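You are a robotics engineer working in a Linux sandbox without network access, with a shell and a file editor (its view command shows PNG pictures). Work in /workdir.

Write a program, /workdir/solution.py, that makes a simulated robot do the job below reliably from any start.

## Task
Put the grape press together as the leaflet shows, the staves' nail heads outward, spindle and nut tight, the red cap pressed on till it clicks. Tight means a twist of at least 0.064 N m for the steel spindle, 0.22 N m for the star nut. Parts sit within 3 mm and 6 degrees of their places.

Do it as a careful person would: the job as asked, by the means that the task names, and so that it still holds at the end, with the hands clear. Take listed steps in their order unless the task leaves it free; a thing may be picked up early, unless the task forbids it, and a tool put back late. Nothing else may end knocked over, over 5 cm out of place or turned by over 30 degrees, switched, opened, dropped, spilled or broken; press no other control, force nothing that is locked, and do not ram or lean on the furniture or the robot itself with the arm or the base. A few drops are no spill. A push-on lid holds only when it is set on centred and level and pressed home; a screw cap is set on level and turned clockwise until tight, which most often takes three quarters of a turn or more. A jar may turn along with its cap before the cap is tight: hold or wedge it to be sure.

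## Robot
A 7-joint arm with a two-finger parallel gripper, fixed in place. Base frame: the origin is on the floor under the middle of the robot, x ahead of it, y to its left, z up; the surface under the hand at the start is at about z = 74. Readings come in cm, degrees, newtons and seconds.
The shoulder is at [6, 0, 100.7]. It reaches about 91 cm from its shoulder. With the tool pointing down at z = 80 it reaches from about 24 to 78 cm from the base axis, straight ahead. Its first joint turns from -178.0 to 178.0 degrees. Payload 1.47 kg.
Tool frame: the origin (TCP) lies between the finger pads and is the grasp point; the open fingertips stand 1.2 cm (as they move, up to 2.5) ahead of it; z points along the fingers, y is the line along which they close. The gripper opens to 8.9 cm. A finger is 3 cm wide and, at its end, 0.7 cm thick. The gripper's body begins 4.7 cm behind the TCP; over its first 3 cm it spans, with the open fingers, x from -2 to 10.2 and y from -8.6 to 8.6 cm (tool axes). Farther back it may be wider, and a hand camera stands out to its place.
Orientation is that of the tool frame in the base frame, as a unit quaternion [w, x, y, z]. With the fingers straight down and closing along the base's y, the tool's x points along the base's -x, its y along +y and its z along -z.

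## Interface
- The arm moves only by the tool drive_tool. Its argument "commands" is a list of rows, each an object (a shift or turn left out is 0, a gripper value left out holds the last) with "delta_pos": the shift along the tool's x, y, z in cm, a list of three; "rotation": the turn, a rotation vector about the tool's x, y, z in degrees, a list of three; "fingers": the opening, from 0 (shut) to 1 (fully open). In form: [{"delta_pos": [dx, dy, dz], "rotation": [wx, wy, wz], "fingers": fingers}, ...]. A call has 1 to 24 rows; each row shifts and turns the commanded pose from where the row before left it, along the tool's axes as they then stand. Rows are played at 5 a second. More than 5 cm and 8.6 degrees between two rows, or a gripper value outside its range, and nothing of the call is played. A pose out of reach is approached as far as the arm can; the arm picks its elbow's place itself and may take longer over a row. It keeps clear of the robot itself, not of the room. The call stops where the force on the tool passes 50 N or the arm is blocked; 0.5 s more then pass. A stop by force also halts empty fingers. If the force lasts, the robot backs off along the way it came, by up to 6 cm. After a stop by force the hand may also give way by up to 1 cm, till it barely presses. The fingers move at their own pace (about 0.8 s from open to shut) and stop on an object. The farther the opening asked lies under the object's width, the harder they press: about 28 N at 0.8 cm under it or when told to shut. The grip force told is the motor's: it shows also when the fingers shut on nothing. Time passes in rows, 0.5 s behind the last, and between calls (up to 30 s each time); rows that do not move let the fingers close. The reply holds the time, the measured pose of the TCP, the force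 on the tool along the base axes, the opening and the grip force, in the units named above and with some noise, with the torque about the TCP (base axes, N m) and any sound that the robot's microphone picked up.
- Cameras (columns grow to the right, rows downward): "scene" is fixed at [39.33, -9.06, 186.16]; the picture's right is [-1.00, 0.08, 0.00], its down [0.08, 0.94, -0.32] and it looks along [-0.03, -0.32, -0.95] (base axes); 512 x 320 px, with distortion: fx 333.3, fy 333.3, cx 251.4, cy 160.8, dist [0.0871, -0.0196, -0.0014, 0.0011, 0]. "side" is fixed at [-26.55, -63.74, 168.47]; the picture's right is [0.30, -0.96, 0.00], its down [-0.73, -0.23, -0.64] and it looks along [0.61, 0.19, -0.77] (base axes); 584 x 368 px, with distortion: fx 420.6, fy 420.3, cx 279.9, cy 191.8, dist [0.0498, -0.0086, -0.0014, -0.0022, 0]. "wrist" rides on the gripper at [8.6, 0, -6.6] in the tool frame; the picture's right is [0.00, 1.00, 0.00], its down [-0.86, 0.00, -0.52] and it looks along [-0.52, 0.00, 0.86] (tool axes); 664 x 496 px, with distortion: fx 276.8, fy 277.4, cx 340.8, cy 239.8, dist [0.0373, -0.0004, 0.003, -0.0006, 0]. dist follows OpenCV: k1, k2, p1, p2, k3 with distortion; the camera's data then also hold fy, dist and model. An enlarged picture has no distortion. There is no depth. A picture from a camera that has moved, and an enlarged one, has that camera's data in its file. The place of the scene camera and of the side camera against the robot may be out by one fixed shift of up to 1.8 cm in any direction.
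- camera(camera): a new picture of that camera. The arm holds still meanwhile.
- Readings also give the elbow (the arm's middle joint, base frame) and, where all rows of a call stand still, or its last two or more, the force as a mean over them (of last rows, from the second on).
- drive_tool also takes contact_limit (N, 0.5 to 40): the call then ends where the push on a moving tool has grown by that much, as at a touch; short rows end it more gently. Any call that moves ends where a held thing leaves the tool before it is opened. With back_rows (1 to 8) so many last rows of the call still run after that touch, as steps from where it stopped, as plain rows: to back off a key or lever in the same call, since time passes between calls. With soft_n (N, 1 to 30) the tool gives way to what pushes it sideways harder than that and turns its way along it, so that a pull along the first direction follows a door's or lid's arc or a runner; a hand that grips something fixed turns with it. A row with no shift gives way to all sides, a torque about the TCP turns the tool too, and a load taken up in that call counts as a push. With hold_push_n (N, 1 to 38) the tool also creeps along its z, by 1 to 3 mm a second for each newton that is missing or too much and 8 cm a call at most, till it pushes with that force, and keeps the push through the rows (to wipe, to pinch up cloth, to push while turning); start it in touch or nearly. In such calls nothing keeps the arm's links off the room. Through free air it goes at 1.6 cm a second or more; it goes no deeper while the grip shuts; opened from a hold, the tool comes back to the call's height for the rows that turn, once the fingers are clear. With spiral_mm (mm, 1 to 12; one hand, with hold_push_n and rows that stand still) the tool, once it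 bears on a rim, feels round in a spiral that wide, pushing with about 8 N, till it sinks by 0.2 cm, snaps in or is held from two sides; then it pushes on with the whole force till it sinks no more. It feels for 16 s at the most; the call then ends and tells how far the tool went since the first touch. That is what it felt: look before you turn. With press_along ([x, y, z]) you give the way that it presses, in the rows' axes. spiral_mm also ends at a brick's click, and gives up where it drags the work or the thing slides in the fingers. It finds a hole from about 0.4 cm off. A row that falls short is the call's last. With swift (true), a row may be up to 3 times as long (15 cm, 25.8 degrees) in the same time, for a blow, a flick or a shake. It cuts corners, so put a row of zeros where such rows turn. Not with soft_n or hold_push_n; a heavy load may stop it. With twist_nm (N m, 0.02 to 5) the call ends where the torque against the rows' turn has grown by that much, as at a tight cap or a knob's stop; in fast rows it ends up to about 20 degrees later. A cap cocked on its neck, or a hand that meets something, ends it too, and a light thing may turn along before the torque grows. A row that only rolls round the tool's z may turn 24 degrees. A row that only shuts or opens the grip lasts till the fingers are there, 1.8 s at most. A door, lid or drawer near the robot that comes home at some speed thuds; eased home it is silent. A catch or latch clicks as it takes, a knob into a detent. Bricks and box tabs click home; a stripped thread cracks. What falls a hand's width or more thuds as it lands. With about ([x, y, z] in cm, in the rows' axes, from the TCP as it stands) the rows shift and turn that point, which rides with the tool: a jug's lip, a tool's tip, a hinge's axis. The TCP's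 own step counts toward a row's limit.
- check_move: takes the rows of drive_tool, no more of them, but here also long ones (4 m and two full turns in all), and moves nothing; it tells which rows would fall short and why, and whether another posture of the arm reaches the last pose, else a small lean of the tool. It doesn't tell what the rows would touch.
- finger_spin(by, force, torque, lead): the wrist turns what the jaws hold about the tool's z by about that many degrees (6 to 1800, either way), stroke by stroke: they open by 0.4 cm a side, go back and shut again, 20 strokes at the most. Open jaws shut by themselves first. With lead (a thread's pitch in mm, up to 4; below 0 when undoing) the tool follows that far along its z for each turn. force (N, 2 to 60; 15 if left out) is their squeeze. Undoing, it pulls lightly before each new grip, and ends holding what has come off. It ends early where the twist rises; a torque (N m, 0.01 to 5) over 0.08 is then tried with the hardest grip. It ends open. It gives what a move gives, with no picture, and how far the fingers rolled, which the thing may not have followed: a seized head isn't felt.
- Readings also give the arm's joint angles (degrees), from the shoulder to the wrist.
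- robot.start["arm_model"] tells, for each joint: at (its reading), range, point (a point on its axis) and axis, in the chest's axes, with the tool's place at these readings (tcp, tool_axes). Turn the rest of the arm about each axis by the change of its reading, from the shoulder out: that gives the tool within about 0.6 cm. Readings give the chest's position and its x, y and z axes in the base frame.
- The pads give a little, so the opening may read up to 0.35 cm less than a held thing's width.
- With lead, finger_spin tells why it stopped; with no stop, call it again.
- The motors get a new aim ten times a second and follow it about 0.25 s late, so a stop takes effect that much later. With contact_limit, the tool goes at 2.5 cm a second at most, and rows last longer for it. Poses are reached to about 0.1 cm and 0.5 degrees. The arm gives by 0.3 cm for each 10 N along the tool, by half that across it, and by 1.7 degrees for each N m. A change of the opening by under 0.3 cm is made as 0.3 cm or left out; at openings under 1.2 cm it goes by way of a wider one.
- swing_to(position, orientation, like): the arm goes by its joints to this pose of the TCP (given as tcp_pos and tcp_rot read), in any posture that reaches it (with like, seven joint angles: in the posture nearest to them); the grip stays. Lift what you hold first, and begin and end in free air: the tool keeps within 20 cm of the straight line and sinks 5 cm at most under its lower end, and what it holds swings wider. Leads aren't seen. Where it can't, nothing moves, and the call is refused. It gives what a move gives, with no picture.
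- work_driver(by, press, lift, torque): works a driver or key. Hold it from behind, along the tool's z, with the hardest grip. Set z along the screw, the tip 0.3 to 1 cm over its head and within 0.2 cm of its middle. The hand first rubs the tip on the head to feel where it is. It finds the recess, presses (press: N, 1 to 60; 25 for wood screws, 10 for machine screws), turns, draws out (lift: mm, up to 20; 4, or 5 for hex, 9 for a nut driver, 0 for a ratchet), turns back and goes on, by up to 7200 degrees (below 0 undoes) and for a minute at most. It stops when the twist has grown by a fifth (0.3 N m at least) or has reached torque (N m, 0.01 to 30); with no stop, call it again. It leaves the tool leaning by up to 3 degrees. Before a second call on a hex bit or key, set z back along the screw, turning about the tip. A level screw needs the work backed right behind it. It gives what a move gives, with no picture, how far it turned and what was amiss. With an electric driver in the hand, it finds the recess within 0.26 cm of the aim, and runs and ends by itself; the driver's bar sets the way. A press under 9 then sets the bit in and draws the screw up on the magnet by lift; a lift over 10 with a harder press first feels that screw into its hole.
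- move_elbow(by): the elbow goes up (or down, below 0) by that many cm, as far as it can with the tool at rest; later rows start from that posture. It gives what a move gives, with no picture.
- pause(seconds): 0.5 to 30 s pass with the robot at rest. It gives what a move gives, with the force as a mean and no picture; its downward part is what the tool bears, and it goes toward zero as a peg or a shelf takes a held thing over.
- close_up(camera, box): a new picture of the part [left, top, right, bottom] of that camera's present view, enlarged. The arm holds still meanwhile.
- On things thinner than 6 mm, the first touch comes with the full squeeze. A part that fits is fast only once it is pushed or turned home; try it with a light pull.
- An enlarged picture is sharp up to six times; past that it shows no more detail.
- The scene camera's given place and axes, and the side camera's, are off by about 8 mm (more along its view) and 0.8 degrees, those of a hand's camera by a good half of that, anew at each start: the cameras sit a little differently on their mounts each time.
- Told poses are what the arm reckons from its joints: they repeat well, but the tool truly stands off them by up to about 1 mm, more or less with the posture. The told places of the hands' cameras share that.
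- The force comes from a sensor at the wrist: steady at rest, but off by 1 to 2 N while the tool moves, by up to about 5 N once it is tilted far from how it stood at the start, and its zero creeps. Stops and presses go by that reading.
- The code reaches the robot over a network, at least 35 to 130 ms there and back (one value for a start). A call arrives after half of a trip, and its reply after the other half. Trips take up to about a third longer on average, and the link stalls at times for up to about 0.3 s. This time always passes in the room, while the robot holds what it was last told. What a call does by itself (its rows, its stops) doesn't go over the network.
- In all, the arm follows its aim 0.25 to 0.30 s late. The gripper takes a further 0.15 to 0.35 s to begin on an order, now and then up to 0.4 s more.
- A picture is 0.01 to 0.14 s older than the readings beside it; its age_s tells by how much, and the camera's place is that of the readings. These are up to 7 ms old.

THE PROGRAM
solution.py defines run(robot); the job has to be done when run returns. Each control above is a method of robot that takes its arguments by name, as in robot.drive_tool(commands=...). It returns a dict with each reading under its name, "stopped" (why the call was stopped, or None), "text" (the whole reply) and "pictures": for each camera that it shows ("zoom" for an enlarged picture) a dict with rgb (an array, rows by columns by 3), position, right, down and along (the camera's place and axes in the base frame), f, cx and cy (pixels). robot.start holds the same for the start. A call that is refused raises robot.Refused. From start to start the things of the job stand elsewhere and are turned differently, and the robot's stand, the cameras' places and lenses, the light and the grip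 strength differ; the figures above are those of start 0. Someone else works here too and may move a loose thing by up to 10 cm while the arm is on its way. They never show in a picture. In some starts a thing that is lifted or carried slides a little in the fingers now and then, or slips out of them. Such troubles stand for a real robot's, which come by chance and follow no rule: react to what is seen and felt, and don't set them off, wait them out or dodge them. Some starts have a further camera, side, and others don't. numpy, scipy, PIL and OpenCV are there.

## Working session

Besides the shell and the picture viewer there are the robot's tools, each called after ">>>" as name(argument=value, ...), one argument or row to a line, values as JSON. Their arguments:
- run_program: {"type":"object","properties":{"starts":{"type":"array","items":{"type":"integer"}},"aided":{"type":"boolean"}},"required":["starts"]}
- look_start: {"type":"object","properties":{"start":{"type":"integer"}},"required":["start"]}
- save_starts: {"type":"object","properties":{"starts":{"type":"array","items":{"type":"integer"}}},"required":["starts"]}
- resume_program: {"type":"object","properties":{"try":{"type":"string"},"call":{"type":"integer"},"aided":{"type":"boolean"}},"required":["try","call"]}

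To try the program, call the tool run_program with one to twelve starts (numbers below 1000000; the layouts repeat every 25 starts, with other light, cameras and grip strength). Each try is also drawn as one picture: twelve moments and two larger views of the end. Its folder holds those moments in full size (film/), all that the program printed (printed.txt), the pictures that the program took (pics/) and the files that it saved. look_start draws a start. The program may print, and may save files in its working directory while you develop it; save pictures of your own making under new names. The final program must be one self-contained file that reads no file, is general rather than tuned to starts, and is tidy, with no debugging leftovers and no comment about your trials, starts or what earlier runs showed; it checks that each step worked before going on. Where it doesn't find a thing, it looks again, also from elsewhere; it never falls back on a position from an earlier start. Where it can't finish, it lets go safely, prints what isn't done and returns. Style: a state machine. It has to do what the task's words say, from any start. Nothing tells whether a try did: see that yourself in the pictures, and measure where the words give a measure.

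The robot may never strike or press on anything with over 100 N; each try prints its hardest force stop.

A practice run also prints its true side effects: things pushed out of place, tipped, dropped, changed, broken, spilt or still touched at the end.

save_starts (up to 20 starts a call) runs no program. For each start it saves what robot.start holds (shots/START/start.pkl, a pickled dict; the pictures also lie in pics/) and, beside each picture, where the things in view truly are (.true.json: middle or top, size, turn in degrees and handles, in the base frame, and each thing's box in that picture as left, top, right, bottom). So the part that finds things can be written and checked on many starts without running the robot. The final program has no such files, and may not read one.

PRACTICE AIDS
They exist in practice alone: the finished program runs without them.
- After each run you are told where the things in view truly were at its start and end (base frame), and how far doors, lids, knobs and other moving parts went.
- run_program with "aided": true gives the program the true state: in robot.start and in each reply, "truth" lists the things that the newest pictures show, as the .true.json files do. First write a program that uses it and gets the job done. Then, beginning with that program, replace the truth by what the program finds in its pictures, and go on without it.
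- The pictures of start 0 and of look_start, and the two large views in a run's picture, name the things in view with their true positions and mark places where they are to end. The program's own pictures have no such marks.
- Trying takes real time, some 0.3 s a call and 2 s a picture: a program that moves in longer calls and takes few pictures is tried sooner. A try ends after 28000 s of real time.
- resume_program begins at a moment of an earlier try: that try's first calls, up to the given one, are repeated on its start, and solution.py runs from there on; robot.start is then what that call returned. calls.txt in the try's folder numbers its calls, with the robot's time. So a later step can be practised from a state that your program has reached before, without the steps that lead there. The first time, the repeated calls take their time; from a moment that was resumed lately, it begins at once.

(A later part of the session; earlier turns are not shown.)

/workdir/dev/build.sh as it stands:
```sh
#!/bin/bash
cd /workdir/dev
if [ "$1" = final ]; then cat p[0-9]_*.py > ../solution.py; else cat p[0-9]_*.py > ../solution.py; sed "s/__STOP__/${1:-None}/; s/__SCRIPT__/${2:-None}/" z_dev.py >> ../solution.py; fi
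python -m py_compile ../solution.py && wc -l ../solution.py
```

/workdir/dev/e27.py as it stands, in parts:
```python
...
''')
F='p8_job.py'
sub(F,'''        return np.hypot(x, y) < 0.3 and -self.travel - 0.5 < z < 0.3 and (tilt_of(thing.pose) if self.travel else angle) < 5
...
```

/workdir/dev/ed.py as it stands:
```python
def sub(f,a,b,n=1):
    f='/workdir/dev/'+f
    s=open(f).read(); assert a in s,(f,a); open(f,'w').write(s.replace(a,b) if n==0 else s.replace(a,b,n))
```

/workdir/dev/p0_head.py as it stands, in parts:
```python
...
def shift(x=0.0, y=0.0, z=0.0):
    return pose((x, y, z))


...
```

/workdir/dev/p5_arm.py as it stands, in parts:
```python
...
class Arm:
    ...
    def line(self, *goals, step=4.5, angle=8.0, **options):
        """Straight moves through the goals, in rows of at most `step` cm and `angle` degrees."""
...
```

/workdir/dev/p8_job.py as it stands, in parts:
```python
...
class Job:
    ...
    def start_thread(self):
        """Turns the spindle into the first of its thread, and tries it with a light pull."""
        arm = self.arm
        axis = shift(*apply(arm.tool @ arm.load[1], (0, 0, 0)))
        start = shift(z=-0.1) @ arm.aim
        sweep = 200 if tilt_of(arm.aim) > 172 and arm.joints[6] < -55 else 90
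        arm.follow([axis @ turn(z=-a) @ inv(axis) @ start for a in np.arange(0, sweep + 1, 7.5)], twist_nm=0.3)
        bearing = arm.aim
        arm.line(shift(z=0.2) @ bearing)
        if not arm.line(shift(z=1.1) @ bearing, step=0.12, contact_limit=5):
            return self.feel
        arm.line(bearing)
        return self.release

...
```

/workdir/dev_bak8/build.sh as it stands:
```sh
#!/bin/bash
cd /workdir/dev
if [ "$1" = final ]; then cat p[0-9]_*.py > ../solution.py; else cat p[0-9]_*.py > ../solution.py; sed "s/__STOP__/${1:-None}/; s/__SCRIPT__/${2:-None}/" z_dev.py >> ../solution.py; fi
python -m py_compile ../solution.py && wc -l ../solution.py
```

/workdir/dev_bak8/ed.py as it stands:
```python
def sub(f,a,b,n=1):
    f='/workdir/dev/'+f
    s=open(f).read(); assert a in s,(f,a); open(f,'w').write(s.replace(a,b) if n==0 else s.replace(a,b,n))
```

```bash
cd /workdir/dev; for s in 204 206 209 213; do echo "== $s"; grep -v " pic \|fit pan\|fit stand\|choose\|arrange\|next_step\|prepare" ../runs/039_start$s/log.txt | sed -n '/SLID/,$p' | sed 's/stopped in row.*now[^[]*//; s/ M \[.*//; s/\/[0-9]* \[[0-9]*\]//' | tr -s ' ' | tr '\n' '|' | cut -c1-1500; echo; done
```

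```text
== 204
 SLID 1.51|97 carry w 1.18 F [-0.1 -0.2 -1.4]| fit spindle r0.25 s0.70 [ 0.08 -0.01 0.01] [ 0. 1.3 -0. ]|106 lower | stop [57.94 11.26 94.63] F [-0.5, -0.1, -0.4]|108 start_thread [ 0.06 -0.01 0.1 ] F [-0.5 -0.1 -0.4]|118 feel [-0.14 0.13 1.1 ] F [-0.3 -0.3 -1.6]|119 carry w 1.18 F [-0.3 -0.1 -1.4]| fit spindle r0.25 s0.64 [-0.03 -0.01 -0. ] [ 0.1 -0.5 0. ]|127 lower | stop [57.92 11.3 94.6 ] F [-0.1, 0.0, 0.1]|130 start_thread [0.05 0.06 0.08] F [-0.1 0. 0.1]|140 feel [-0. 0.11 0.49] F [ 7.1 0.2 -12.6]|141 carry w 1.1 F [ 7. 0. -12.7]| fit spindle r0.25 s0.57 [ 0.08 -0.01 -0.01] [ 0.1 1.3 -0. ]|149 lower [-0.14 -0.02]| stop [57.76 11.28 96.42] F [-0.6, -0.3, -0.2]|151 start_thread [-0.11 -0.03 0.1 ] F [-0.6 -0.3 -0.2]|161 feel [-0.11 -0.19 1.12] F [-0.3 -0.2 -1.9]|162 carry w 1.1 F [-0.4 -0.1 -2. ]| fit spindle r0.25 s0.62 [-0.01 -0. 0.01] [-0. -0.6 -0. ]|170 lower [0.14 0.02]| stop [58.03 11.21 96.41] F [-0.5, -0.3, -0.2]|173 start_thread [ 0.17 -0.05 0.08] F [-0.5 -0.3 -0.2]|183 feel [0.02 0.05 1.11] F [ 0.2 0. -1.7]|184 carry w 1.1 F [-0.3 -0.1 -1.5]| fit spindle r0.25 s0.62 [-0.02 -0.02 -0. ] [ 0.1 -0.3 -0. ]|192 lower [ 0.02 -0.14]| stop [57.84 11.19 96.17] F [-0.7, 2.1, -0.1]|196 start_thread [-0.02 -0.03 -0.16] F [-0.7 2.1 -0.1]| stop [57.86 11.43 96.1 ] F [0.7, 1.7, -2.2]|206 release [-0. 0.2 -0.24] F [ 1.7 3.9 -2.3]|208 fasten |208 screw_spindle | stop [57.84 11.33 93.97] F [-0.3, -0.2, -0.1]| stop [57.84 11.33 93.59] F [-0.3, 0.2, 0.0]| stop the twist at the wrist 

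== 206
 SLID 0.83|91 carry w 1.13 F [-0.3 -0.3 -1.8]| fit spindle r0.25 s0.38 [0.06 0.02 0. ] [-0.2 0.2 0. ]|101 lower | stop [61.8 5.73 94.32] F [-0.5, 0.3, -0.5]|103 start_thread [-0.07 0.08 0.1 ] F [-0.5 0.3 -0.5]| stop [61.76 5.9 94.26] F [0.9, 1.1, -2.1]|113 release [-0.1 0.25 0.04] F [-2.7 2.9 -0.1]|114 fasten |114 screw_spindle | stop [61.7 5.8 93.33] F [-0.4, -0.1, 0.0]| stop the twist at the wrist rose to the torque asked for [61.68 5.84 93.32] F [-0.1, -0.2, 0.1]|217 check | fit spindle r0.50 s0.90 [ 0.06 -0. 0.16] [ 0. 0.5 -0. ]| colour 0.40|219 approach cup w5.5 o7.2 take [-51. 59. 79. -0. 0. -1.] leave [-10. 58. 80. -0. 0. 46.] -> pan| fit cup r0.70 s0.82 [-0.07 0.03 -0.01] [-0. -0. 0.]|226 grasp |232 carry w 5.62 F [-0.2 -0.2 -0.6]| fit cup r0.25 s0.75 [-0.08 0.04 0.07] [ 0. -0.8 0. ]|236 lower | stop [ 62.73 -10.07 80.09] F [-0.5, 0.0, 0.3]|242 release [-0. 0.08 0.08] F [-0.5 0. 0.3]|243 check | fit cup r0.50 s0.90 [0.03 0.02 0.13] [-0.5 0.1 -0. ]|245 review | fit cup r0.50 s0.90 [0.03 0.03 0.28] [ 0.7 -0.4 0. ]|256 park |262 report |

== 209
 SLID 0.83|92 carry w 1.16 F [-0.1 -0.2 -1.4]| fit spindle r0.25 s0.68 [-0.01 -0.01 -0.01] [ 0.1 0.4 -0. ]|98 lower | stop [36.08 51.09 94.07] F [0.4, 0.1, -2.0]|100 start_thread [ 0.03 -0.04 0.1 ] F [ 0.4 0.1 -2. ]| stop [35.95 51.17 93.98] F [0.9, -1.1, -4.3]|110 release [-0.1 0.03 0.01] F [ 2.3 -0.9 -2.1]|111 fasten |111 screw_spindle | stop [36.08 51.18 93.09] F [-1.0, -0.6, 0.1]| stop the twist at the wrist rose to the torque asked for [36.08 51.18 93.07] F [-0.3, -0.1, 0.2]|211 check | fit spindle r0.50 s0.92 [ 0.04 -0. 0.08] [ 0. 0.3 -0. ]| colour 0.36|213 approach cup w5.5 o7.2 take [24. 43. 79. 0. 0. -6.] leave [44. 58. 80. -0. 0. 58.] -> pan| fit cup r0.70 s0.85 [-0.02 -0.1 -0.01] [ 0. -0. -0.]|219 grasp |225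 carry w 5.43 F [-0.3 0.2 -0.7]| fit cup r0.25 s0.88 [-0.15 -0. 0.1 ] [-0.4 -0.9 0. ]|229 lower | stop [47.52 39.95 79.88] F [-0.2, -0.2, 0.3]|234 release [0.03 0.06 0.03] F [-0.2 -0.2 0.3]|235 check | fit cup r0.50 s0.88 [ 0.04 -0.04 0.06] [ 0.5 0.2 -0. ]|238 review | fit cup r0.50 s0.92 [ 0.06 -0.02 0.25] [-0. 0.4 -0. ]|248 park |251 report |

== 213
 SLID 0.87|94 carry w 1.12 F [-0.4 -0.1 -1.5]| fit spindle r0.25 s0.56 [0.03 0. 0. ] [ 0.2 0.4 -0. ]|105 lower | stop [60.61 -7.86 94. ] F [0.6, -0.3, -1.9]|108 start_thread [ 0.05 -0.01 0.1 ] F [ 0.6 -0.3 -1.9]| stop [60.6 -7.95 93.92] F [0.7, -3.0, -1.9]|118 release [ 0.05 -0.13 0.02] F [-2.7 -4.7 0.3]|120 fasten |120 screw_spindle | stop [60.73 -7.92 92.94] F [0.0, 0.0, 0.1]| stop the twist at the wrist rose to the torque asked for [60.75 -8.01 92.94] F [0.2, -0.1, 0.3]|226 check | fit spindle r0.50 s0.96 [ 0.06 -0.04 0.07] [ 0.3 0.3 -0. ]| colour 0.40|229 approach cup w5.5 o7.2 take [-59. 51. 79. 0. -0. -9.] leave [-25. 56. 80. -0. 0. 47.] -> pan| fit cup r0.70 s0.84 [-0.09 -0.09 -0. ] [-0. 0. -0.1]|235 grasp |240 carry w 5.56 F [-0.1 -0.1 -0.5]| fit cup r0.25 s0.85 [-0.09 0.02 0.09] [-0. -0.8 -0. ]|245 lower | stop [ 57.29 -23.61 79.83] F [-0.1, 0.0, 0.6]|250 release [0.04 0.01 0.02] F [-0.1 0. 0.6]|252 check | fit cup r0.50 s0.88 [-0.04 0.05 0.06] [-0.6 -0.2 0.1]|254 review | fit cup r0.50 s0.98 [-0.07 -0. 0.13] [ 0.4 -0.7 -0. ]|265 park |270 report |
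```

```bash
cd /workdir/dev; python - <<'E'
from ed import sub
sub('p8_job.py','''        if not arm.line(shift(z=1.1) @ bearing, step=0.12, contact_limit=5):
            return self.feel
''','''        stopped = arm.line(shift(z=1.1) @ bearing, step=0.12, contact_limit=5)
        if not stopped and arm.force[2] > self.free_force[2] - 5:
            return self.feel
''')
E
./build.sh; cp -r ../dev ../dev_bak9
```

```text
2501 ../solution.py
```

>>> run_program(
  starts=[24,224,201,203,205,207,208,210,211,212,218,225],
)

```text
start 24: the program ran to its end; ended at 1230 s after 698 calls; force stops 0; side effects: none; picture: runs/040_start24/film.png
truly, at the start (base frame, cm): press pan middle [56.3, 33.3, 78.3], turned -50.0 degrees; oak stave middle [30.8, 50.7, 79.2], turned -29.0 degrees; oak stave middle [33.2, 55.1, 79.2], turned -29.0 degrees; oak stave middle [35.6, 59.5, 79.2], turned -29.0 degrees; oak stave middle [38.0, 63.9, 79.2], turned -29.0 degrees; oak stave middle [40.4, 68.3, 79.2], turned -29.0 degrees; oak stave middle [35.2, 48.3, 79.2], turned -29.0 degrees; oak stave middle [37.6, 52.7, 79.2], turned -29.0 degrees; oak stave middle [40.0, 57.1, 79.2], turned -29.0 degrees; oak stave middle [42.4, 61.5, 79.2], turned -29.0 degrees; oak stave middle [44.8, 65.9, 79.2], turned -29.0 degrees; drain grid middle [85.5, 15.3, 75.7], turned -6.0 degrees; iron hoop middle [35.8, 25.3, 74.7], turned -41.0 degrees; pressing board middle [69.8, 12.0, 78.0], turned -42.0 degrees; pressing board middle [82.3, -1.2, 78.0], turned 157.0 degrees; thrust plate middle [48.1, 15.5, 74.5], turned 72.0 degrees
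truly, at the end (base frame, cm): press pan middle [56.3, 33.3, 78.3], turned -50.0 degrees; oak stave middle [58.8, 37.5, 85.4], turned 94.0 degrees; oak stave middle [58.0, 34.0, 85.4], turned 58.0 degrees; oak stave middle [55.3, 31.7, 85.4], turned 23.0 degrees; oak stave middle [51.7, 31.4, 85.4], turned -14.0 degrees; oak stave middle [48.7, 33.3, 85.4], turned -50.0 degrees; oak stave middle [57.5, 40.8, 85.4], turned 130.0 degrees; oak stave middle [54.4, 42.7, 85.4], turned 167.0 degrees; oak stave middle [50.9, 42.4, 85.4], turned -157.0 degrees; oak stave middle [48.2, 40.0, 85.4], turned -121.0 degrees; oak stave middle [47.3, 36.6, 85.4], turned -86.0 degrees; drain grid middle [53.0, 37.0, 82.7], turned 67.0 degrees; iron hoop middle [53.2, 37.0, 88.9], turned -50.0 degrees; pressing board middle [55.2, 38.9, 86.6], turned -50.0 degrees; pressing board middle [51.1, 35.2, 86.6], turned 131.0 degrees; thrust plate middle [53.1, 37.0, 91.1], turned 83.0 degrees
excess -0.02
The press is put together.
done 20 t 1229.6 real 1629

start 224: the program ran to its end; ended at 1193 s after 669 calls; force stops 0; side effects: none; picture: runs/040_start224/film.png
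truly, at the start (base frame, cm): press pan middle [56.3, 33.3, 78.3], turned -50.0 degrees; oak stave middle [30.8, 50.7, 79.2], turned -29.0 degrees; oak stave middle [33.2, 55.1, 79.2], turned -29.0 degrees; oak stave middle [35.6, 59.5, 79.2], turned -29.0 degrees; oak stave middle [38.0, 63.9, 79.2], turned -29.0 degrees; oak stave middle [40.4, 68.3, 79.2], turned -29.0 degrees; oak stave middle [35.2, 48.3, 79.2], turned -29.0 degrees; oak stave middle [37.6, 52.7, 79.2], turned -29.0 degrees; oak stave middle [40.0, 57.1, 79.2], turned -29.0 degrees; oak stave middle [42.4, 61.5, 79.2], turned -29.0 degrees; oak stave middle [44.8, 65.9, 79.2], turned -29.0 degrees; drain grid middle [85.5, 15.3, 75.7], turned -6.0 degrees; iron hoop middle [35.8, 25.3, 74.7], turned -41.0 degrees; pressing board middle [69.8, 12.0, 78.0], turned -42.0 degrees; pressing board middle [82.3, -1.2, 78.0], turned 157.0 degrees; thrust plate middle [48.1, 15.5, 74.5], turned 72.0 degrees
truly, at the end (base frame, cm): press pan middle [56.3, 33.3, 78.3], turned -50.0 degrees; oak stave middle [58.9, 37.5, 85.4], turned 94.0 degrees; oak stave middle [54.5, 42.6, 85.4], turned 166.0 degrees; oak stave middle [55.3, 31.7, 85.4], turned 23.0 degrees; oak stave middle [51.7, 31.4, 85.4], turned -14.0 degrees; oak stave middle [48.7, 33.3, 85.4], turned -50.0 degrees; oak stave middle [57.5, 40.8, 85.4], turned 130.0 degrees; oak stave middle [58.0, 34.0, 85.4], turned 59.0 degrees; oak stave middle [50.9, 42.4, 85.4], turned -158.0 degrees; oak stave middle [48.1, 40.0, 85.4], turned -121.0 degrees; oak stave middle [47.3, 36.6, 85.4], turned -86.0 degrees; drain grid middle [53.1, 37.1, 82.7], turned 25.0 degrees; iron hoop middle [53.2, 37.0, 88.9], turned -50.0 degrees; pressing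 board middle [55.1, 38.8, 86.6], turned -49.0 degrees; pressing board middle [51.0, 35.3, 86.6], turned 131.0 degrees; thrust plate middle [53.1, 37.1, 91.1], turned 83.0 degrees
excess 0.03
The press is put together.
done 20 t 1192.3 real 1577

start 201: the program ran to its end; ended at 1367 s after 767 calls; force stops 0; side effects: none; picture: runs/040_start201/film.png
truly, at the start (base frame, cm): press pan middle [58.0, 45.8, 78.3], turned -50.0 degrees; oak stave middle [20.7, 54.4, 79.2], turned -27.0 degrees; oak stave middle [23.0, 58.8, 79.2], turned -27.0 degrees; oak stave middle [25.3, 63.2, 79.2], turned -27.0 degrees; oak stave middle [27.6, 67.7, 79.2], turned -27.0 degrees; oak stave middle [29.9, 72.1, 79.2], turned -27.0 degrees; oak stave middle [25.1, 52.1, 79.2], turned -27.0 degrees; oak stave middle [27.4, 56.5, 79.2], turned -27.0 degrees; oak stave middle [29.7, 60.9, 79.2], turned -27.0 degrees; oak stave middle [32.0, 65.4, 79.2], turned -27.0 degrees; oak stave middle [34.3, 69.8, 79.2], turned -27.0 degrees; drain grid middle [81.8, 34.7, 75.7], turned -44.0 degrees; iron hoop middle [35.6, 39.4, 74.7], turned -48.0 degrees; pressing board middle [69.9, 19.9, 78.0], turned -34.0 degrees; pressing board middle [88.3, 19.7, 78.0], turned 31.0 degrees; thrust plate middle [49.7, 31.0, 74.5], turned -53.0 degrees
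truly, at the end (base frame, cm): press pan middle [52.1, 41.3, 78.3], turned -48.0 degrees; oak stave middle [49.9, 50.6, 85.4], turned 168.0 degrees; oak stave middle [46.4, 50.2, 85.4], turned -156.0 degrees; oak stave middle [43.8, 47.8, 85.4], turned -120.0 degrees; oak stave middle [43.0, 44.3, 85.4], turned -83.0 degrees; oak stave middle [44.5, 41.1, 85.4], turned -48.0 degrees; oak stave middle [53.1, 48.8, 85.4], turned 132.0 degrees; oak stave middle [54.6, 45.5, 85.4], turned 96.0 degrees; oak stave middle [53.8, 42.0, 85.4], turned 60.0 degrees; oak stave middle [51.1, 39.7, 85.4], turned 24.0 degrees; oak stave middle [47.6, 39.3, 85.4], turned -12.0 degrees; drain grid middle [48.8, 45.0, 82.7], turned -32.0 degrees; iron hoop middle [48.7, 44.9, 88.9], turned -47.0 degrees; pressing board middle [50.9, 46.8, 86.6], turned -48.0 degrees; pressing board middle [46.8, 43.2, 86.6], turned 132.0 degrees; thrust plate middle [48.8, 45.0, 91.1], turned -54.0 degrees
excess -0.04
The press is put together.
done 20 t 1367.3 real 1695

start 203: the program ran to its end; ended at 1128 s after 654 calls; force stops 0; side effects: none; picture: runs/040_start203/film.png
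truly, at the start (base frame, cm): press pan middle [49.7, 42.0, 78.3], turned -52.0 degrees; oak stave middle [19.3, 59.1, 79.2], turned -62.0 degrees; oak stave middle [23.7, 61.4, 79.2], turned -62.0 degrees; oak stave middle [28.1, 63.8, 79.2], turned -62.0 degrees; oak stave middle [32.5, 66.1, 79.2], turned -62.0 degrees; oak stave middle [36.9, 68.5, 79.2], turned -62.0 degrees; oak stave middle [21.6, 54.7, 79.2], turned -62.0 degrees; oak stave middle [26.0, 57.0, 79.2], turned -62.0 degrees; oak stave middle [30.4, 59.4, 79.2], turned -62.0 degrees; oak stave middle [34.8, 61.7, 79.2], turned -62.0 degrees; oak stave middle [39.3, 64.1, 79.2], turned -62.0 degrees; drain grid middle [73.5, 26.4, 75.7], turned -58.0 degrees; iron hoop middle [31.2, 30.3, 74.7], turned -37.0 degrees; pressing board middle [68.1, -0.4, 78.0], turned -28.0 degrees; pressing board middle [82.1, 15.0, 78.0], turned -152.0 degrees; thrust plate middle [61.6, 21.3, 74.5], turned 129.0 degrees
truly, at the end (base frame, cm): press pan middle [49.7, 42.0, 78.3], turned -52.0 degrees; oak stave middle [52.5, 46.0, 85.4], turned 92.0 degrees; oak stave middle [44.7, 51.3, 85.4], turned -160.0 degrees; oak stave middle [41.9, 49.1, 85.4], turned -124.0 degrees; oak stave middle [40.9, 45.7, 85.4], turned -88.0 degrees; oak stave middle [42.1, 42.2, 85.4], turned -51.0 degrees; oak stave middle [51.3, 49.5, 85.4], turned 128.0 degrees; oak stave middle [48.3, 51.5, 85.4], turned 164.0 degrees; oak stave middle [51.5, 42.6, 85.4], turned 56.0 degrees; oak stave middle [48.6, 40.4, 85.4], turned 20.0 degrees; oak stave middle [45.1, 40.3, 85.4], turned -16.0 degrees; drain grid middle [46.7, 45.8, 82.7], turned -29.0 degrees; iron hoop middle [46.7, 45.9, 88.9], turned 128.0 degrees; pressing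 board middle [48.9, 47.4, 86.6], turned -52.0 degrees; pressing board middle [44.6, 44.3, 86.6], turned 128.0 degrees; thrust plate middle [46.7, 45.9, 91.1], turned 137.0 degrees
excess 0.00
Trouble in 'carry': it slipped out of the fingers
Trouble in 'carry': it slipped out of the fingers
The press is put together.
done 20 t 1128.1 real 1490

start 205: the program ran to its end; ended at 1251 s after 720 calls; force stops 0; side effects: none; picture: runs/040_start205/film.png
truly, at the start (base frame, cm): press pan middle [46.4, 49.7, 78.3], turned -44.0 degrees; oak stave middle [18.6, 57.7, 79.2], turned -45.0 degrees; oak stave middle [22.2, 61.3, 79.2], turned -45.0 degrees; oak stave middle [25.7, 64.8, 79.2], turned -45.0 degrees; oak stave middle [29.2, 68.4, 79.2], turned -45.0 degrees; oak stave middle [32.8, 71.9, 79.2], turned -45.0 degrees; oak stave middle [22.2, 54.2, 79.2], turned -45.0 degrees; oak stave middle [25.7, 57.7, 79.2], turned -45.0 degrees; oak stave middle [29.2, 61.3, 79.2], turned -45.0 degrees; oak stave middle [32.8, 64.8, 79.2], turned -45.0 degrees; oak stave middle [36.3, 68.4, 79.2], turned -45.0 degrees; drain grid middle [68.2, 30.5, 75.7], turned -111.0 degrees; iron hoop middle [28.7, 39.4, 74.7], turned -37.0 degrees; pressing board middle [61.1, 22.0, 78.0], turned -41.0 degrees; pressing board middle [71.9, 7.7, 78.0], turned -132.0 degrees; thrust plate middle [46.0, 28.3, 74.5], turned -65.0 degrees
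truly, at the end (base frame, cm): press pan middle [44.7, 47.3, 78.3], turned -45.0 degrees; oak stave middle [42.1, 56.6, 85.4], turned 171.0 degrees; oak stave middle [38.5, 56.0, 85.4], turned -153.0 degrees; oak stave middle [36.0, 53.4, 85.4], turned -117.0 degrees; oak stave middle [35.5, 49.8, 85.4], turned -81.0 degrees; oak stave middle [37.2, 46.7, 85.4], turned -45.0 degrees; oak stave middle [45.3, 55.0, 85.4], turned 135.0 degrees; oak stave middle [46.9, 51.7, 85.4], turned 99.0 degrees; oak stave middle [46.4, 48.2, 85.4], turned 63.0 degrees; oak stave middle [43.9, 45.7, 85.4], turned 27.0 degrees; oak stave middle [40.3, 45.1, 85.4], turned -8.0 degrees; drain grid middle [41.2, 50.8, 82.7], turned -55.0 degrees; iron hoop middle [41.2, 50.9, 88.9], turned -44.0 degrees; pressing board middle [43.1, 52.8, 86.6], turned -45.0 degrees; pressing board middle [39.4, 49.0, 86.6], turned 135.0 degrees; thrust plate middle [41.2, 50.8, 91.1], turned -79.0 degrees
excess 0.04
Trouble in 'grasp': it slipped out of the fingers
Trouble in 'carry': it slipped out of the fingers
The press is put together.
done 20 t 1250.6 real 1595

start 207: the program ran to its end; ended at 1181 s after 691 calls; force stops 0; side effects: none; picture: runs/040_start207/film.png
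truly, at the start (base frame, cm): press pan middle [60.2, -6.5, 78.3], turned -97.0 degrees; oak stave middle [40.3, 24.1, 79.2], turned -86.0 degrees; oak stave middle [45.3, 24.5, 79.2], turned -86.0 degrees; oak stave middle [50.3, 24.9, 79.2], turned -86.0 degrees; oak stave middle [55.3, 25.3, 79.2], turned -86.0 degrees; oak stave middle [60.3, 25.6, 79.2], turned -86.0 degrees; oak stave middle [40.7, 19.1, 79.2], turned -86.0 degrees; oak stave middle [45.7, 19.5, 79.2], turned -86.0 degrees; oak stave middle [50.7, 19.9, 79.2], turned -86.0 degrees; oak stave middle [55.7, 20.3, 79.2], turned -86.0 degrees; oak stave middle [60.7, 20.6, 79.2], turned -86.0 degrees; drain grid middle [59.9, -44.5, 75.7], turned 65.0 degrees; iron hoop middle [35.1, -3.5, 74.7], turned 1.0 degrees; pressing board middle [30.1, -38.2, 78.0], turned 40.0 degrees; pressing board middle [68.7, -31.4, 78.0], turned 23.0 degrees; thrust plate middle [36.1, -16.5, 74.5], turned 2.0 degrees
truly, at the end (base frame, cm): press pan middle [60.2, -6.6, 78.3], turned -97.0 degrees; oak stave middle [65.9, 1.1, 85.4], turned 119.0 degrees; oak stave middle [63.3, 3.6, 85.4], turned 155.0 degrees; oak stave middle [59.7, 4.0, 85.4], turned -169.0 degrees; oak stave middle [56.5, 2.3, 85.4], turned -133.0 degrees; oak stave middle [55.0, -1.0, 85.4], turned -96.0 degrees; oak stave middle [66.6, -2.4, 85.4], turned 83.0 degrees; oak stave middle [65.0, -5.7, 85.4], turned 47.0 degrees; oak stave middle [61.9, -7.4, 85.4], turned 11.0 degrees; oak stave middle [58.4, -7.0, 85.4], turned -25.0 degrees; oak stave middle [55.7, -4.5, 85.4], turned -61.0 degrees; drain grid middle [60.9, -1.7, 82.7], turned 91.0 degrees; iron hoop middle [60.9, -1.6, 88.9], turned 83.0 degrees; pressing board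 middle [63.6, -1.9, 86.6], turned -97.0 degrees; pressing board middle [58.2, -1.4, 86.6], turned 83.0 degrees; thrust plate middle [60.9, -1.7, 91.1], turned 26.0 degrees
excess -0.10
Trouble in 'carry': it slipped out of the fingers
Trouble in 'carry': it slipped out of the fingers
The press is put together.
done 20 t 1181.2 real 1507

start 208: the program ran to its end; ended at 1064 s after 633 calls; force stops 0; side effects: none; picture: runs/040_start208/film.png
truly, at the start (base frame, cm): press pan middle [68.7, 1.3, 78.3], turned -91.0 degrees; oak stave middle [47.1, 28.5, 79.2], turned -92.0 degrees; oak stave middle [52.1, 28.3, 79.2], turned -92.0 degrees; oak stave middle [57.1, 28.1, 79.2], turned -92.0 degrees; oak stave middle [62.1, 28.0, 79.2], turned -92.0 degrees; oak stave middle [67.1, 27.8, 79.2], turned -92.0 degrees; oak stave middle [46.9, 23.5, 79.2], turned -92.0 degrees; oak stave middle [51.9, 23.3, 79.2], turned -92.0 degrees; oak stave middle [56.9, 23.1, 79.2], turned -92.0 degrees; oak stave middle [61.9, 23.0, 79.2], turned -92.0 degrees; oak stave middle [66.9, 22.8, 79.2], turned -92.0 degrees; drain grid middle [74.6, -34.1, 75.7], turned -86.0 degrees; iron hoop middle [48.5, 8.0, 74.7], turned -83.0 degrees; pressing board middle [49.2, -28.8, 78.0], turned 13.0 degrees; pressing board middle [60.4, -43.4, 78.0], turned 91.0 degrees; thrust plate middle [53.1, -9.4, 74.5], turned -111.0 degrees
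truly, at the end (base frame, cm): press pan middle [68.7, 1.2, 78.3], turned -91.0 degrees; oak stave middle [73.5, 9.4, 85.4], turned 125.0 degrees; oak stave middle [70.7, 11.6, 85.4], turned 161.0 degrees; oak stave middle [67.1, 11.7, 85.4], turned -163.0 degrees; oak stave middle [64.1, 9.7, 85.4], turned -127.0 degrees; oak stave middle [63.0, 6.3, 85.4], turned -91.0 degrees; oak stave middle [74.5, 6.0, 85.4], turned 89.0 degrees; oak stave middle [73.4, 2.6, 85.4], turned 53.0 degrees; oak stave middle [70.4, 0.6, 85.4], turned 17.0 degrees; oak stave middle [66.8, 0.7, 85.4], turned -19.0 degrees; oak stave middle [64.0, 2.8, 85.4], turned -55.0 degrees; drain grid middle [68.8, 6.2, 82.7], turned -57.0 degrees; iron hoop middle [68.7, 6.1, 88.9], turned -91.0 degrees; pressing board middle [71.4, 6.1, 86.6], turned -92.0 degrees; pressing board middle [66.1, 6.2, 86.6], turned 89.0 degrees; thrust plate middle [68.9, 6.1, 91.1], turned -103.0 degrees
excess 0.02
Trouble in 'grasp': the fingers missed the cap
The press is put together.
done 20 t 1064.1 real 1394

start 210: the program ran to its end; ended at 1201 s after 689 calls; force stops 0; side effects: none; picture: runs/040_start210/film.png
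truly, at the start (base frame, cm): press pan middle [45.1, 54.4, 78.3], turned -41.0 degrees; oak stave middle [13.8, 60.5, 79.2], turned -45.0 degrees; oak stave middle [17.3, 64.0, 79.2], turned -45.0 degrees; oak stave middle [20.9, 67.5, 79.2], turned -45.0 degrees; oak stave middle [24.4, 71.1, 79.2], turned -45.0 degrees; oak stave middle [27.9, 74.6, 79.2], turned -45.0 degrees; oak stave middle [17.3, 56.9, 79.2], turned -45.0 degrees; oak stave middle [20.9, 60.5, 79.2], turned -45.0 degrees; oak stave middle [24.4, 64.0, 79.2], turned -45.0 degrees; oak stave middle [27.9, 67.5, 79.2], turned -45.0 degrees; oak stave middle [31.5, 71.1, 79.2], turned -45.0 degrees; drain grid middle [65.1, 37.5, 75.7], turned -18.0 degrees; iron hoop middle [25.2, 42.9, 74.7], turned -41.0 degrees; pressing board middle [58.4, 25.3, 78.0], turned -176.0 degrees; pressing board middle [71.6, 14.3, 78.0], turned -140.0 degrees; thrust plate middle [40.9, 16.7, 74.5], turned -30.0 degrees
truly, at the end (base frame, cm): press pan middle [42.0, 49.7, 78.3], turned -40.0 degrees; oak stave middle [38.7, 58.7, 85.4], turned 176.0 degrees; oak stave middle [35.3, 57.8, 85.4], turned -149.0 degrees; oak stave middle [32.9, 55.1, 85.4], turned -113.0 degrees; oak stave middle [32.6, 51.5, 85.4], turned -76.0 degrees; oak stave middle [34.6, 48.4, 85.4], turned -40.0 degrees; oak stave middle [42.1, 57.3, 85.4], turned 140.0 degrees; oak stave middle [44.0, 54.3, 85.4], turned 104.0 degrees; oak stave middle [43.7, 50.7, 85.4], turned 68.0 degrees; oak stave middle [41.3, 48.0, 85.4], turned 32.0 degrees; oak stave middle [37.9, 47.1, 85.4], turned -4.0 degrees; drain grid middle [38.3, 52.9, 82.7], turned 3.0 degrees; iron hoop middle [38.3, 52.9, 88.9], turned -40.0 degrees; pressing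 board middle [40.1, 55.0, 86.6], turned -40.0 degrees; pressing board middle [36.4, 50.9, 86.6], turned 140.0 degrees; thrust plate middle [38.3, 52.9, 91.1], turned -10.0 degrees
excess 0.01
The press is put together.
done 20 t 1201.3 real 1525

start 211: the program ran to its end; ended at 1093 s after 649 calls; force stops 0; side effects: none; picture: runs/040_start211/film.png
truly, at the start (base frame, cm): press pan middle [57.5, 33.3, 78.3], turned -43.0 degrees; oak stave middle [27.0, 48.6, 79.2], turned -34.0 degrees; oak stave middle [29.8, 52.8, 79.2], turned -34.0 degrees; oak stave middle [32.6, 56.9, 79.2], turned -34.0 degrees; oak stave middle [35.3, 61.1, 79.2], turned -34.0 degrees; oak stave middle [38.1, 65.2, 79.2], turned -34.0 degrees; oak stave middle [31.1, 45.8, 79.2], turned -34.0 degrees; oak stave middle [33.9, 50.0, 79.2], turned -34.0 degrees; oak stave middle [36.7, 54.1, 79.2], turned -34.0 degrees; oak stave middle [39.5, 58.3, 79.2], turned -34.0 degrees; oak stave middle [42.3, 62.4, 79.2], turned -34.0 degrees; drain grid middle [75.6, 20.6, 75.7], turned -48.0 degrees; iron hoop middle [34.8, 25.2, 74.7], turned -43.0 degrees; pressing board middle [67.5, 11.2, 78.0], turned -54.0 degrees; pressing board middle [84.7, 10.0, 78.0], turned 71.0 degrees; thrust plate middle [46.7, 15.5, 74.5], turned -87.0 degrees
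truly, at the end (base frame, cm): press pan middle [57.5, 33.3, 78.3], turned -43.0 degrees; oak stave middle [59.6, 37.7, 85.4], turned 102.0 degrees; oak stave middle [59.2, 34.2, 85.4], turned 65.0 degrees; oak stave middle [56.8, 31.5, 85.4], turned 29.0 degrees; oak stave middle [53.3, 30.8, 85.4], turned -7.0 degrees; oak stave middle [50.0, 32.3, 85.4], turned -43.0 degrees; oak stave middle [57.9, 40.8, 85.4], turned 138.0 degrees; oak stave middle [54.6, 42.3, 85.4], turned 174.0 degrees; oak stave middle [51.1, 41.6, 85.4], turned -150.0 degrees; oak stave middle [48.7, 39.0, 85.4], turned -115.0 degrees; oak stave middle [48.3, 35.4, 85.4], turned -78.0 degrees; drain grid middle [53.9, 36.6, 82.7], turned -16.0 degrees; iron hoop middle [53.9, 36.5, 88.9], turned -42.0 degrees; pressing board middle [55.9, 38.6, 86.6], turned -42.0 degrees; pressing board middle [52.2, 34.6, 86.6], turned 137.0 degrees; thrust plate middle [53.9, 36.6, 91.1], turned -69.0 degrees
excess -0.06
Trouble in 'grasp': the fingers missed the drain grid
The press is put together.
done 20 t 1093.3 real 1526

start 212: the program ran to its end; ended at 1131 s after 671 calls; force stops 0; side effects: none; picture: runs/040_start212/film.png
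truly, at the start (base frame, cm): press pan middle [70.4, 0.6, 78.3], turned -89.0 degrees; oak stave middle [51.0, 28.2, 79.2], turned -89.0 degrees; oak stave middle [56.0, 28.3, 79.2], turned -89.0 degrees; oak stave middle [61.0, 28.4, 79.2], turned -89.0 degrees; oak stave middle [66.0, 28.4, 79.2], turned -89.0 degrees; oak stave middle [71.0, 28.5, 79.2], turned -89.0 degrees; oak stave middle [51.0, 23.2, 79.2], turned -89.0 degrees; oak stave middle [56.0, 23.3, 79.2], turned -89.0 degrees; oak stave middle [61.0, 23.4, 79.2], turned -89.0 degrees; oak stave middle [66.0, 23.4, 79.2], turned -89.0 degrees; oak stave middle [71.0, 23.5, 79.2], turned -89.0 degrees; drain grid middle [74.7, -30.0, 75.7], turned -94.0 degrees; iron hoop middle [47.7, 5.7, 74.7], turned -88.0 degrees; pressing board middle [61.9, -33.2, 78.0], turned 48.0 degrees; pressing board middle [63.9, -44.0, 78.0], turned -167.0 degrees; thrust plate middle [52.3, -13.9, 74.5], turned -119.0 degrees
truly, at the end (base frame, cm): press pan middle [67.3, 0.8, 78.3], turned -89.0 degrees; oak stave middle [71.8, 9.3, 85.4], turned 127.0 degrees; oak stave middle [68.8, 11.3, 85.4], turned 163.0 degrees; oak stave middle [65.2, 11.2, 85.4], turned -161.0 degrees; oak stave middle [62.4, 9.0, 85.4], turned -125.0 degrees; oak stave middle [61.3, 5.6, 85.4], turned -88.0 degrees; oak stave middle [73.0, 5.8, 85.4], turned 91.0 degrees; oak stave middle [71.9, 2.4, 85.4], turned 55.0 degrees; oak stave middle [69.1, 0.2, 85.4], turned 19.0 degrees; oak stave middle [65.5, 0.2, 85.4], turned -16.0 degrees; oak stave middle [62.6, 2.2, 85.4], turned -53.0 degrees; drain grid middle [67.2, 5.7, 82.7], turned -63.0 degrees; iron hoop middle [67.2, 5.8, 88.9], turned -89.0 degrees; pressing board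 middle [69.9, 5.9, 86.6], turned -88.0 degrees; pressing board middle [64.5, 5.7, 86.6], turned 91.0 degrees; thrust plate middle [67.2, 5.8, 91.1], turned -107.0 degrees
excess 0.00
The press is put together.
done 20 t 1131.4 real 1474

start 218: the program ran to its end; ended at 982 s after 576 calls; force stops 1, the hardest at 50 N; side effects: none; picture: runs/040_start218/film.png
truly, at the start (base frame, cm): press pan middle [65.5, -16.0, 78.3], turned -89.0 degrees; oak stave middle [45.3, 12.1, 79.2], turned -88.0 degrees; oak stave middle [50.3, 12.2, 79.2], turned -88.0 degrees; oak stave middle [55.3, 12.4, 79.2], turned -88.0 degrees; oak stave middle [60.3, 12.6, 79.2], turned -88.0 degrees; oak stave middle [65.3, 12.7, 79.2], turned -88.0 degrees; oak stave middle [45.5, 7.1, 79.2], turned -88.0 degrees; oak stave middle [50.5, 7.2, 79.2], turned -88.0 degrees; oak stave middle [55.5, 7.4, 79.2], turned -88.0 degrees; oak stave middle [60.5, 7.6, 79.2], turned -88.0 degrees; oak stave middle [65.5, 7.7, 79.2], turned -88.0 degrees; drain grid middle [63.4, -45.8, 75.7], turned 2.0 degrees; iron hoop middle [42.8, -9.7, 74.7], turned -85.0 degrees; pressing board middle [50.6, -39.8, 78.0], turned -76.0 degrees; pressing board middle [68.4, -60.9, 78.0], turned 128.0 degrees; thrust plate middle [47.3, -26.5, 74.5], turned -32.0 degrees
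truly, at the end (base frame, cm): press pan middle [65.5, -16.0, 78.3], turned -89.0 degrees; oak stave middle [70.2, -14.4, 85.4], turned 55.0 degrees; oak stave middle [67.3, -16.5, 85.4], turned 19.0 degrees; oak stave middle [63.7, -16.6, 85.4], turned -17.0 degrees; oak stave middle [60.8, -14.5, 85.4], turned -53.0 degrees; oak stave middle [59.7, -11.1, 85.4], turned -89.0 degrees; oak stave middle [71.3, -11.0, 85.4], turned 91.0 degrees; oak stave middle [70.1, -7.6, 85.4], turned 127.0 degrees; oak stave middle [67.2, -5.5, 85.4], turned 163.0 degrees; oak stave middle [63.6, -5.5, 85.4], turned -161.0 degrees; oak stave middle [60.7, -7.7, 85.4], turned -125.0 degrees; drain grid middle [65.4, -11.1, 82.7], turned -3.0 degrees; iron hoop middle [65.5, -11.1, 88.9], turned -90.0 degrees; pressing board middle [68.2, -11.0, 86.6], turned -90.0 degrees; pressing board middle [62.8, -11.2, 86.6], turned 91.0 degrees; thrust plate middle [65.5, -11.0, 91.1], turned 1.0 degrees
excess -0.03
The press is put together.
done 20 t 982.2 real 1338

start 225: the program ran to its end; ended at 1070 s after 638 calls; force stops 0; side effects: none; picture: runs/040_start225/film.png
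truly, at the start (base frame, cm): press pan middle [51.2, -43.7, 78.3], turned -134.0 degrees; oak stave middle [60.5, -13.8, 79.2], turned -135.0 degrees; oak stave middle [64.0, -17.3, 79.2], turned -135.0 degrees; oak stave middle [67.5, -20.9, 79.2], turned -135.0 degrees; oak stave middle [71.1, -24.4, 79.2], turned -135.0 degrees; oak stave middle [74.6, -27.9, 79.2], turned -135.0 degrees; oak stave middle [56.9, -17.3, 79.2], turned -135.0 degrees; oak stave middle [60.5, -20.9, 79.2], turned -135.0 degrees; oak stave middle [64.0, -24.4, 79.2], turned -135.0 degrees; oak stave middle [67.5, -27.9, 79.2], turned -135.0 degrees; oak stave middle [71.1, -31.5, 79.2], turned -135.0 degrees; drain grid middle [33.7, -68.9, 75.7], turned 89.0 degrees; iron hoop middle [42.9, -25.2, 74.7], turned -131.0 degrees; pressing board middle [27.0, -56.5, 78.0], turned -133.0 degrees; pressing board middle [22.4, -81.0, 78.0], turned -168.0 degrees; thrust plate middle [29.1, -39.1, 74.5], turned -119.0 degrees
truly, at the end (base frame, cm): press pan middle [51.2, -43.7, 78.3], turned -134.0 degrees; oak stave middle [60.3, -40.9, 85.4], turned 83.0 degrees; oak stave middle [59.7, -37.4, 85.4], turned 118.0 degrees; oak stave middle [57.1, -35.0, 85.4], turned 154.0 degrees; oak stave middle [53.5, -34.4, 85.4], turned -170.0 degrees; oak stave middle [50.3, -36.2, 85.4], turned -134.0 degrees; oak stave middle [58.8, -44.2, 85.4], turned 47.0 degrees; oak stave middle [55.7, -45.9, 85.4], turned 10.0 degrees; oak stave middle [52.1, -45.4, 85.4], turned -26.0 degrees; oak stave middle [49.5, -42.9, 85.4], turned -62.0 degrees; oak stave middle [48.8, -39.4, 85.4], turned -97.0 degrees; drain grid middle [54.6, -40.3, 82.7], turned 116.0 degrees; iron hoop middle [54.6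, -40.1, 88.9], turned -134.0 degrees; pressing board middle [56.6, -42.1, 86.6], turned -133.0 degrees; pressing board middle [52.6, -38.2, 86.6], turned 47.0 degrees; thrust plate middle [54.5, -40.2, 91.1], turned -113.0 degrees
excess -0.08
The press is put together.
done 20 t 1070.5 real 1431
```

```bash
cd /workdir/dev; ls; grep -n "limit at 50" ../runs/040_start218/log.txt | cut -c1-400; cat ../runs/040_start218/printed.txt | tail -30; cat build.sh
```

```text
build.sh
cases.py
dv.py
e1.py
e10.py
e11.py
e12.py
e13.py
e14.py
e15.py
e16.py
e17.py
e18.py
e19.py
e2.py
e20.py
e21.py
e22.py
e23.py
e24.py
e25.py
e26.py
e27.py
e3.py
e4.py
e5.py
e6.py
e7.py
e8.py
e9.py
ed.py
ev.py
ev2.py
lay.py
lb.py
lg.py
lib0.py
lib1.py
look.sh
m1.py
m2.py
m3.py
m4.py
m5.py
m6.py
m7.py
m8.py
m9.py
mont.py
p0_head.py
p1_mesh.py
p2_parts.py
p3_view.py
p4_search.py
p5_arm.py
p6_world.py
p7_eyes.py
p8_job.py
pv.py
sh.py
st.py
t1.py
t10.py
t11.py
t12.py
t13.py
t14.py
t15.py
t16.py
t17.py
t18.py
t19.py
t2.py
t20.py
t21.py
t22.py
t23.py
t24.py
t25.py
t26.py
t27.py
t28.py
t29.py
t3.py
t30.py
t31.py
t32.py
t33.py
t34.py
t35.py
t36.py
t37.py
t38.py
t39.py
t4.py
t40.py
t41.py
t42.py
t43.py
t44.py
t45.py
t46.py
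t47.py
t48.py
t49.py
t5.py
t50.py
t51.py
t52.py
t53.py
t54.py
t55.py
t56.py
t57.py
t6.py
t7.py
t8.py
t9.py
z_dev.py
55:      stop stopped in row 1: the force on the tool passed its limit at 50 N (the readings are from after the stop); the c  [ 64.24 -10.7   85.6 ] F [-0.3, 0.5, -0.8] M [-0.09, -0.06, 0.01] w 3.81
excess -0.03
The press is put together.
done 20 t 982.2 real 1338
#!/bin/bash
cd /workdir/dev
if [ "$1" = final ]; then cat p[0-9]_*.py > ../solution.py; else cat p[0-9]_*.py > ../solution.py; sed "s/__STOP__/${1:-None}/; s/__SCRIPT__/${2:-None}/" z_dev.py >> ../solution.py; fi
python -m py_compile ../solution.py && wc -l ../solution.py
```

```bash
cd /workdir/dev; sed -n 35,75p ../runs/040_start218/log.txt | cut -c1-330; wc -l p*.py
```

```text
      stop stopped in row 4: the torque grew by the amount asked; the commanded pose is now the measured one  [ 65.63 -10.84  93.19] F [0.4, 0.1, -0.4] M [-0.03, -0.06, 0.0] w 1.12
      stop the twist at the wrist rose to the torque asked for  [ 65.44 -11.03  93.1 ] F [-0.2, 0.0, -0.6] M [0.0, -0.04, 0.01] w 1.84
223/308 [0] check 
      pic 11 err [0. 0. 0.] q [  4  28 -19  78   8  76  88]
      fit pan+ r0.25 s0.78 [-0.05  0.02 -0.02] [0. 0. 0.]
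      fit spindle r0.50 s0.90 [ 0.    0.03 -0.04] [-0.3  0.   0. ]
      colour 0.34
225/311 [1] choose 
225/311 [1] next_step 
225/311 [1] prepare 
225/332 [1] approach drain grid w2.2 o3.8 take [-39.  72.  79.  36.   5.  -9.] leave [-10.  59.  86.  36.  -6.   9.] -> pan
      pic 12 err [0. 0. 0.] q [-44  36   7 105  22   5 -31]
      fit drain grid r0.70 s0.95 [ 0.03 -0.06 -0.01] [0.  0.  0.3]
241/341 [1] grasp 
247/345 [1] carry w 2.21 F [-0.3  0.  -1.5]
      pic 13 err [0. 0. 0.] q [  3   1 -13 122 -15  22  22]
      fit drain grid r0.25 s0.91 [-0.06 -0.01  0.02] [ 0.2 -0.2  0.1]
      fit pan+ r0.25 s0.75 [0.02 0.01 0.  ] [-0.  -0.  -0.1]
251/350 [1] lower 
262/360 [1] release [-0.04  0.   -0.05] F [-0.9  0.1  2.5]
      stop stopped in row 1: the force on the tool passed its limit at 50 N (the readings are from after the stop); the c  [ 64.24 -10.7   85.6 ] F [-0.3, 0.5, -0.8] M [-0.09, -0.06, 0.01] w 3.81
262/362 [1] check 
      pic 14 err [0. 0. 0.] q [  7  13 -19 128 -25   4  33]
      fit pan+ r0.25 s0.71 [ 0.03  0.01 -0.03] [-0.   0.   0.1]
      fit drain grid r0.50 s0.88 [-0.05 -0.01 -0.08] [ 0.4 -0.3  0. ]
264/364 [2] choose 
264/364 [2] next_step 
264/364 [2] prepare 
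264/364 [2] approach stave w0.8 o2.4 take [ 10.  40.  85.   0.   0. -82.] leave [-10.  66.  91.  -0.   0.  80.] -> pan
      pic 15 err [0. 0. 0.] q [ 19  -9  -8 136  -1  53 -81]
      fit rack+ r0.25 s0.92 [ 0.05 -0.04 -0.04] [ 0.  -0.   0.1]
      fit stave r0.25 s0.88 [ 0.01  0.05 -0.  ] [-0.2 -0.1  0. ]
274/371 [2] grasp 
279/374 [2] carry w 0.8 F [-0.4 -0.1 -0.7]
      pic 16 err [0. 0. 0.] q [  4  43 -24  61  16  79  72]
      fit stave r0.25 s0.91 [ 0.03 -0.02  0.01] [ 0.2  0.2 -0.1]
      fit pan+ r0.25 s0.75 [-0.04  0.02 -0.02] [0. 0. 0.]
290/385 [2] lower 
294/388 [2] release [0.01 0.02 0.96] F [-0.1 -0.1 -0.6]
295/390 [2] check 
      pic 17 err [0. 0. 0.] q [  3  44 -24  56  16  83  73]
    73 p0_head.py
   111 p1_mesh.py
   216 p2_parts.py
   151 p3_view.py
   309 p4_search.py
   219 p5_arm.py
   375 p6_world.py
   164 p7_eyes.py
   775 p8_job.py
    11 pv.py
  2404 total
```

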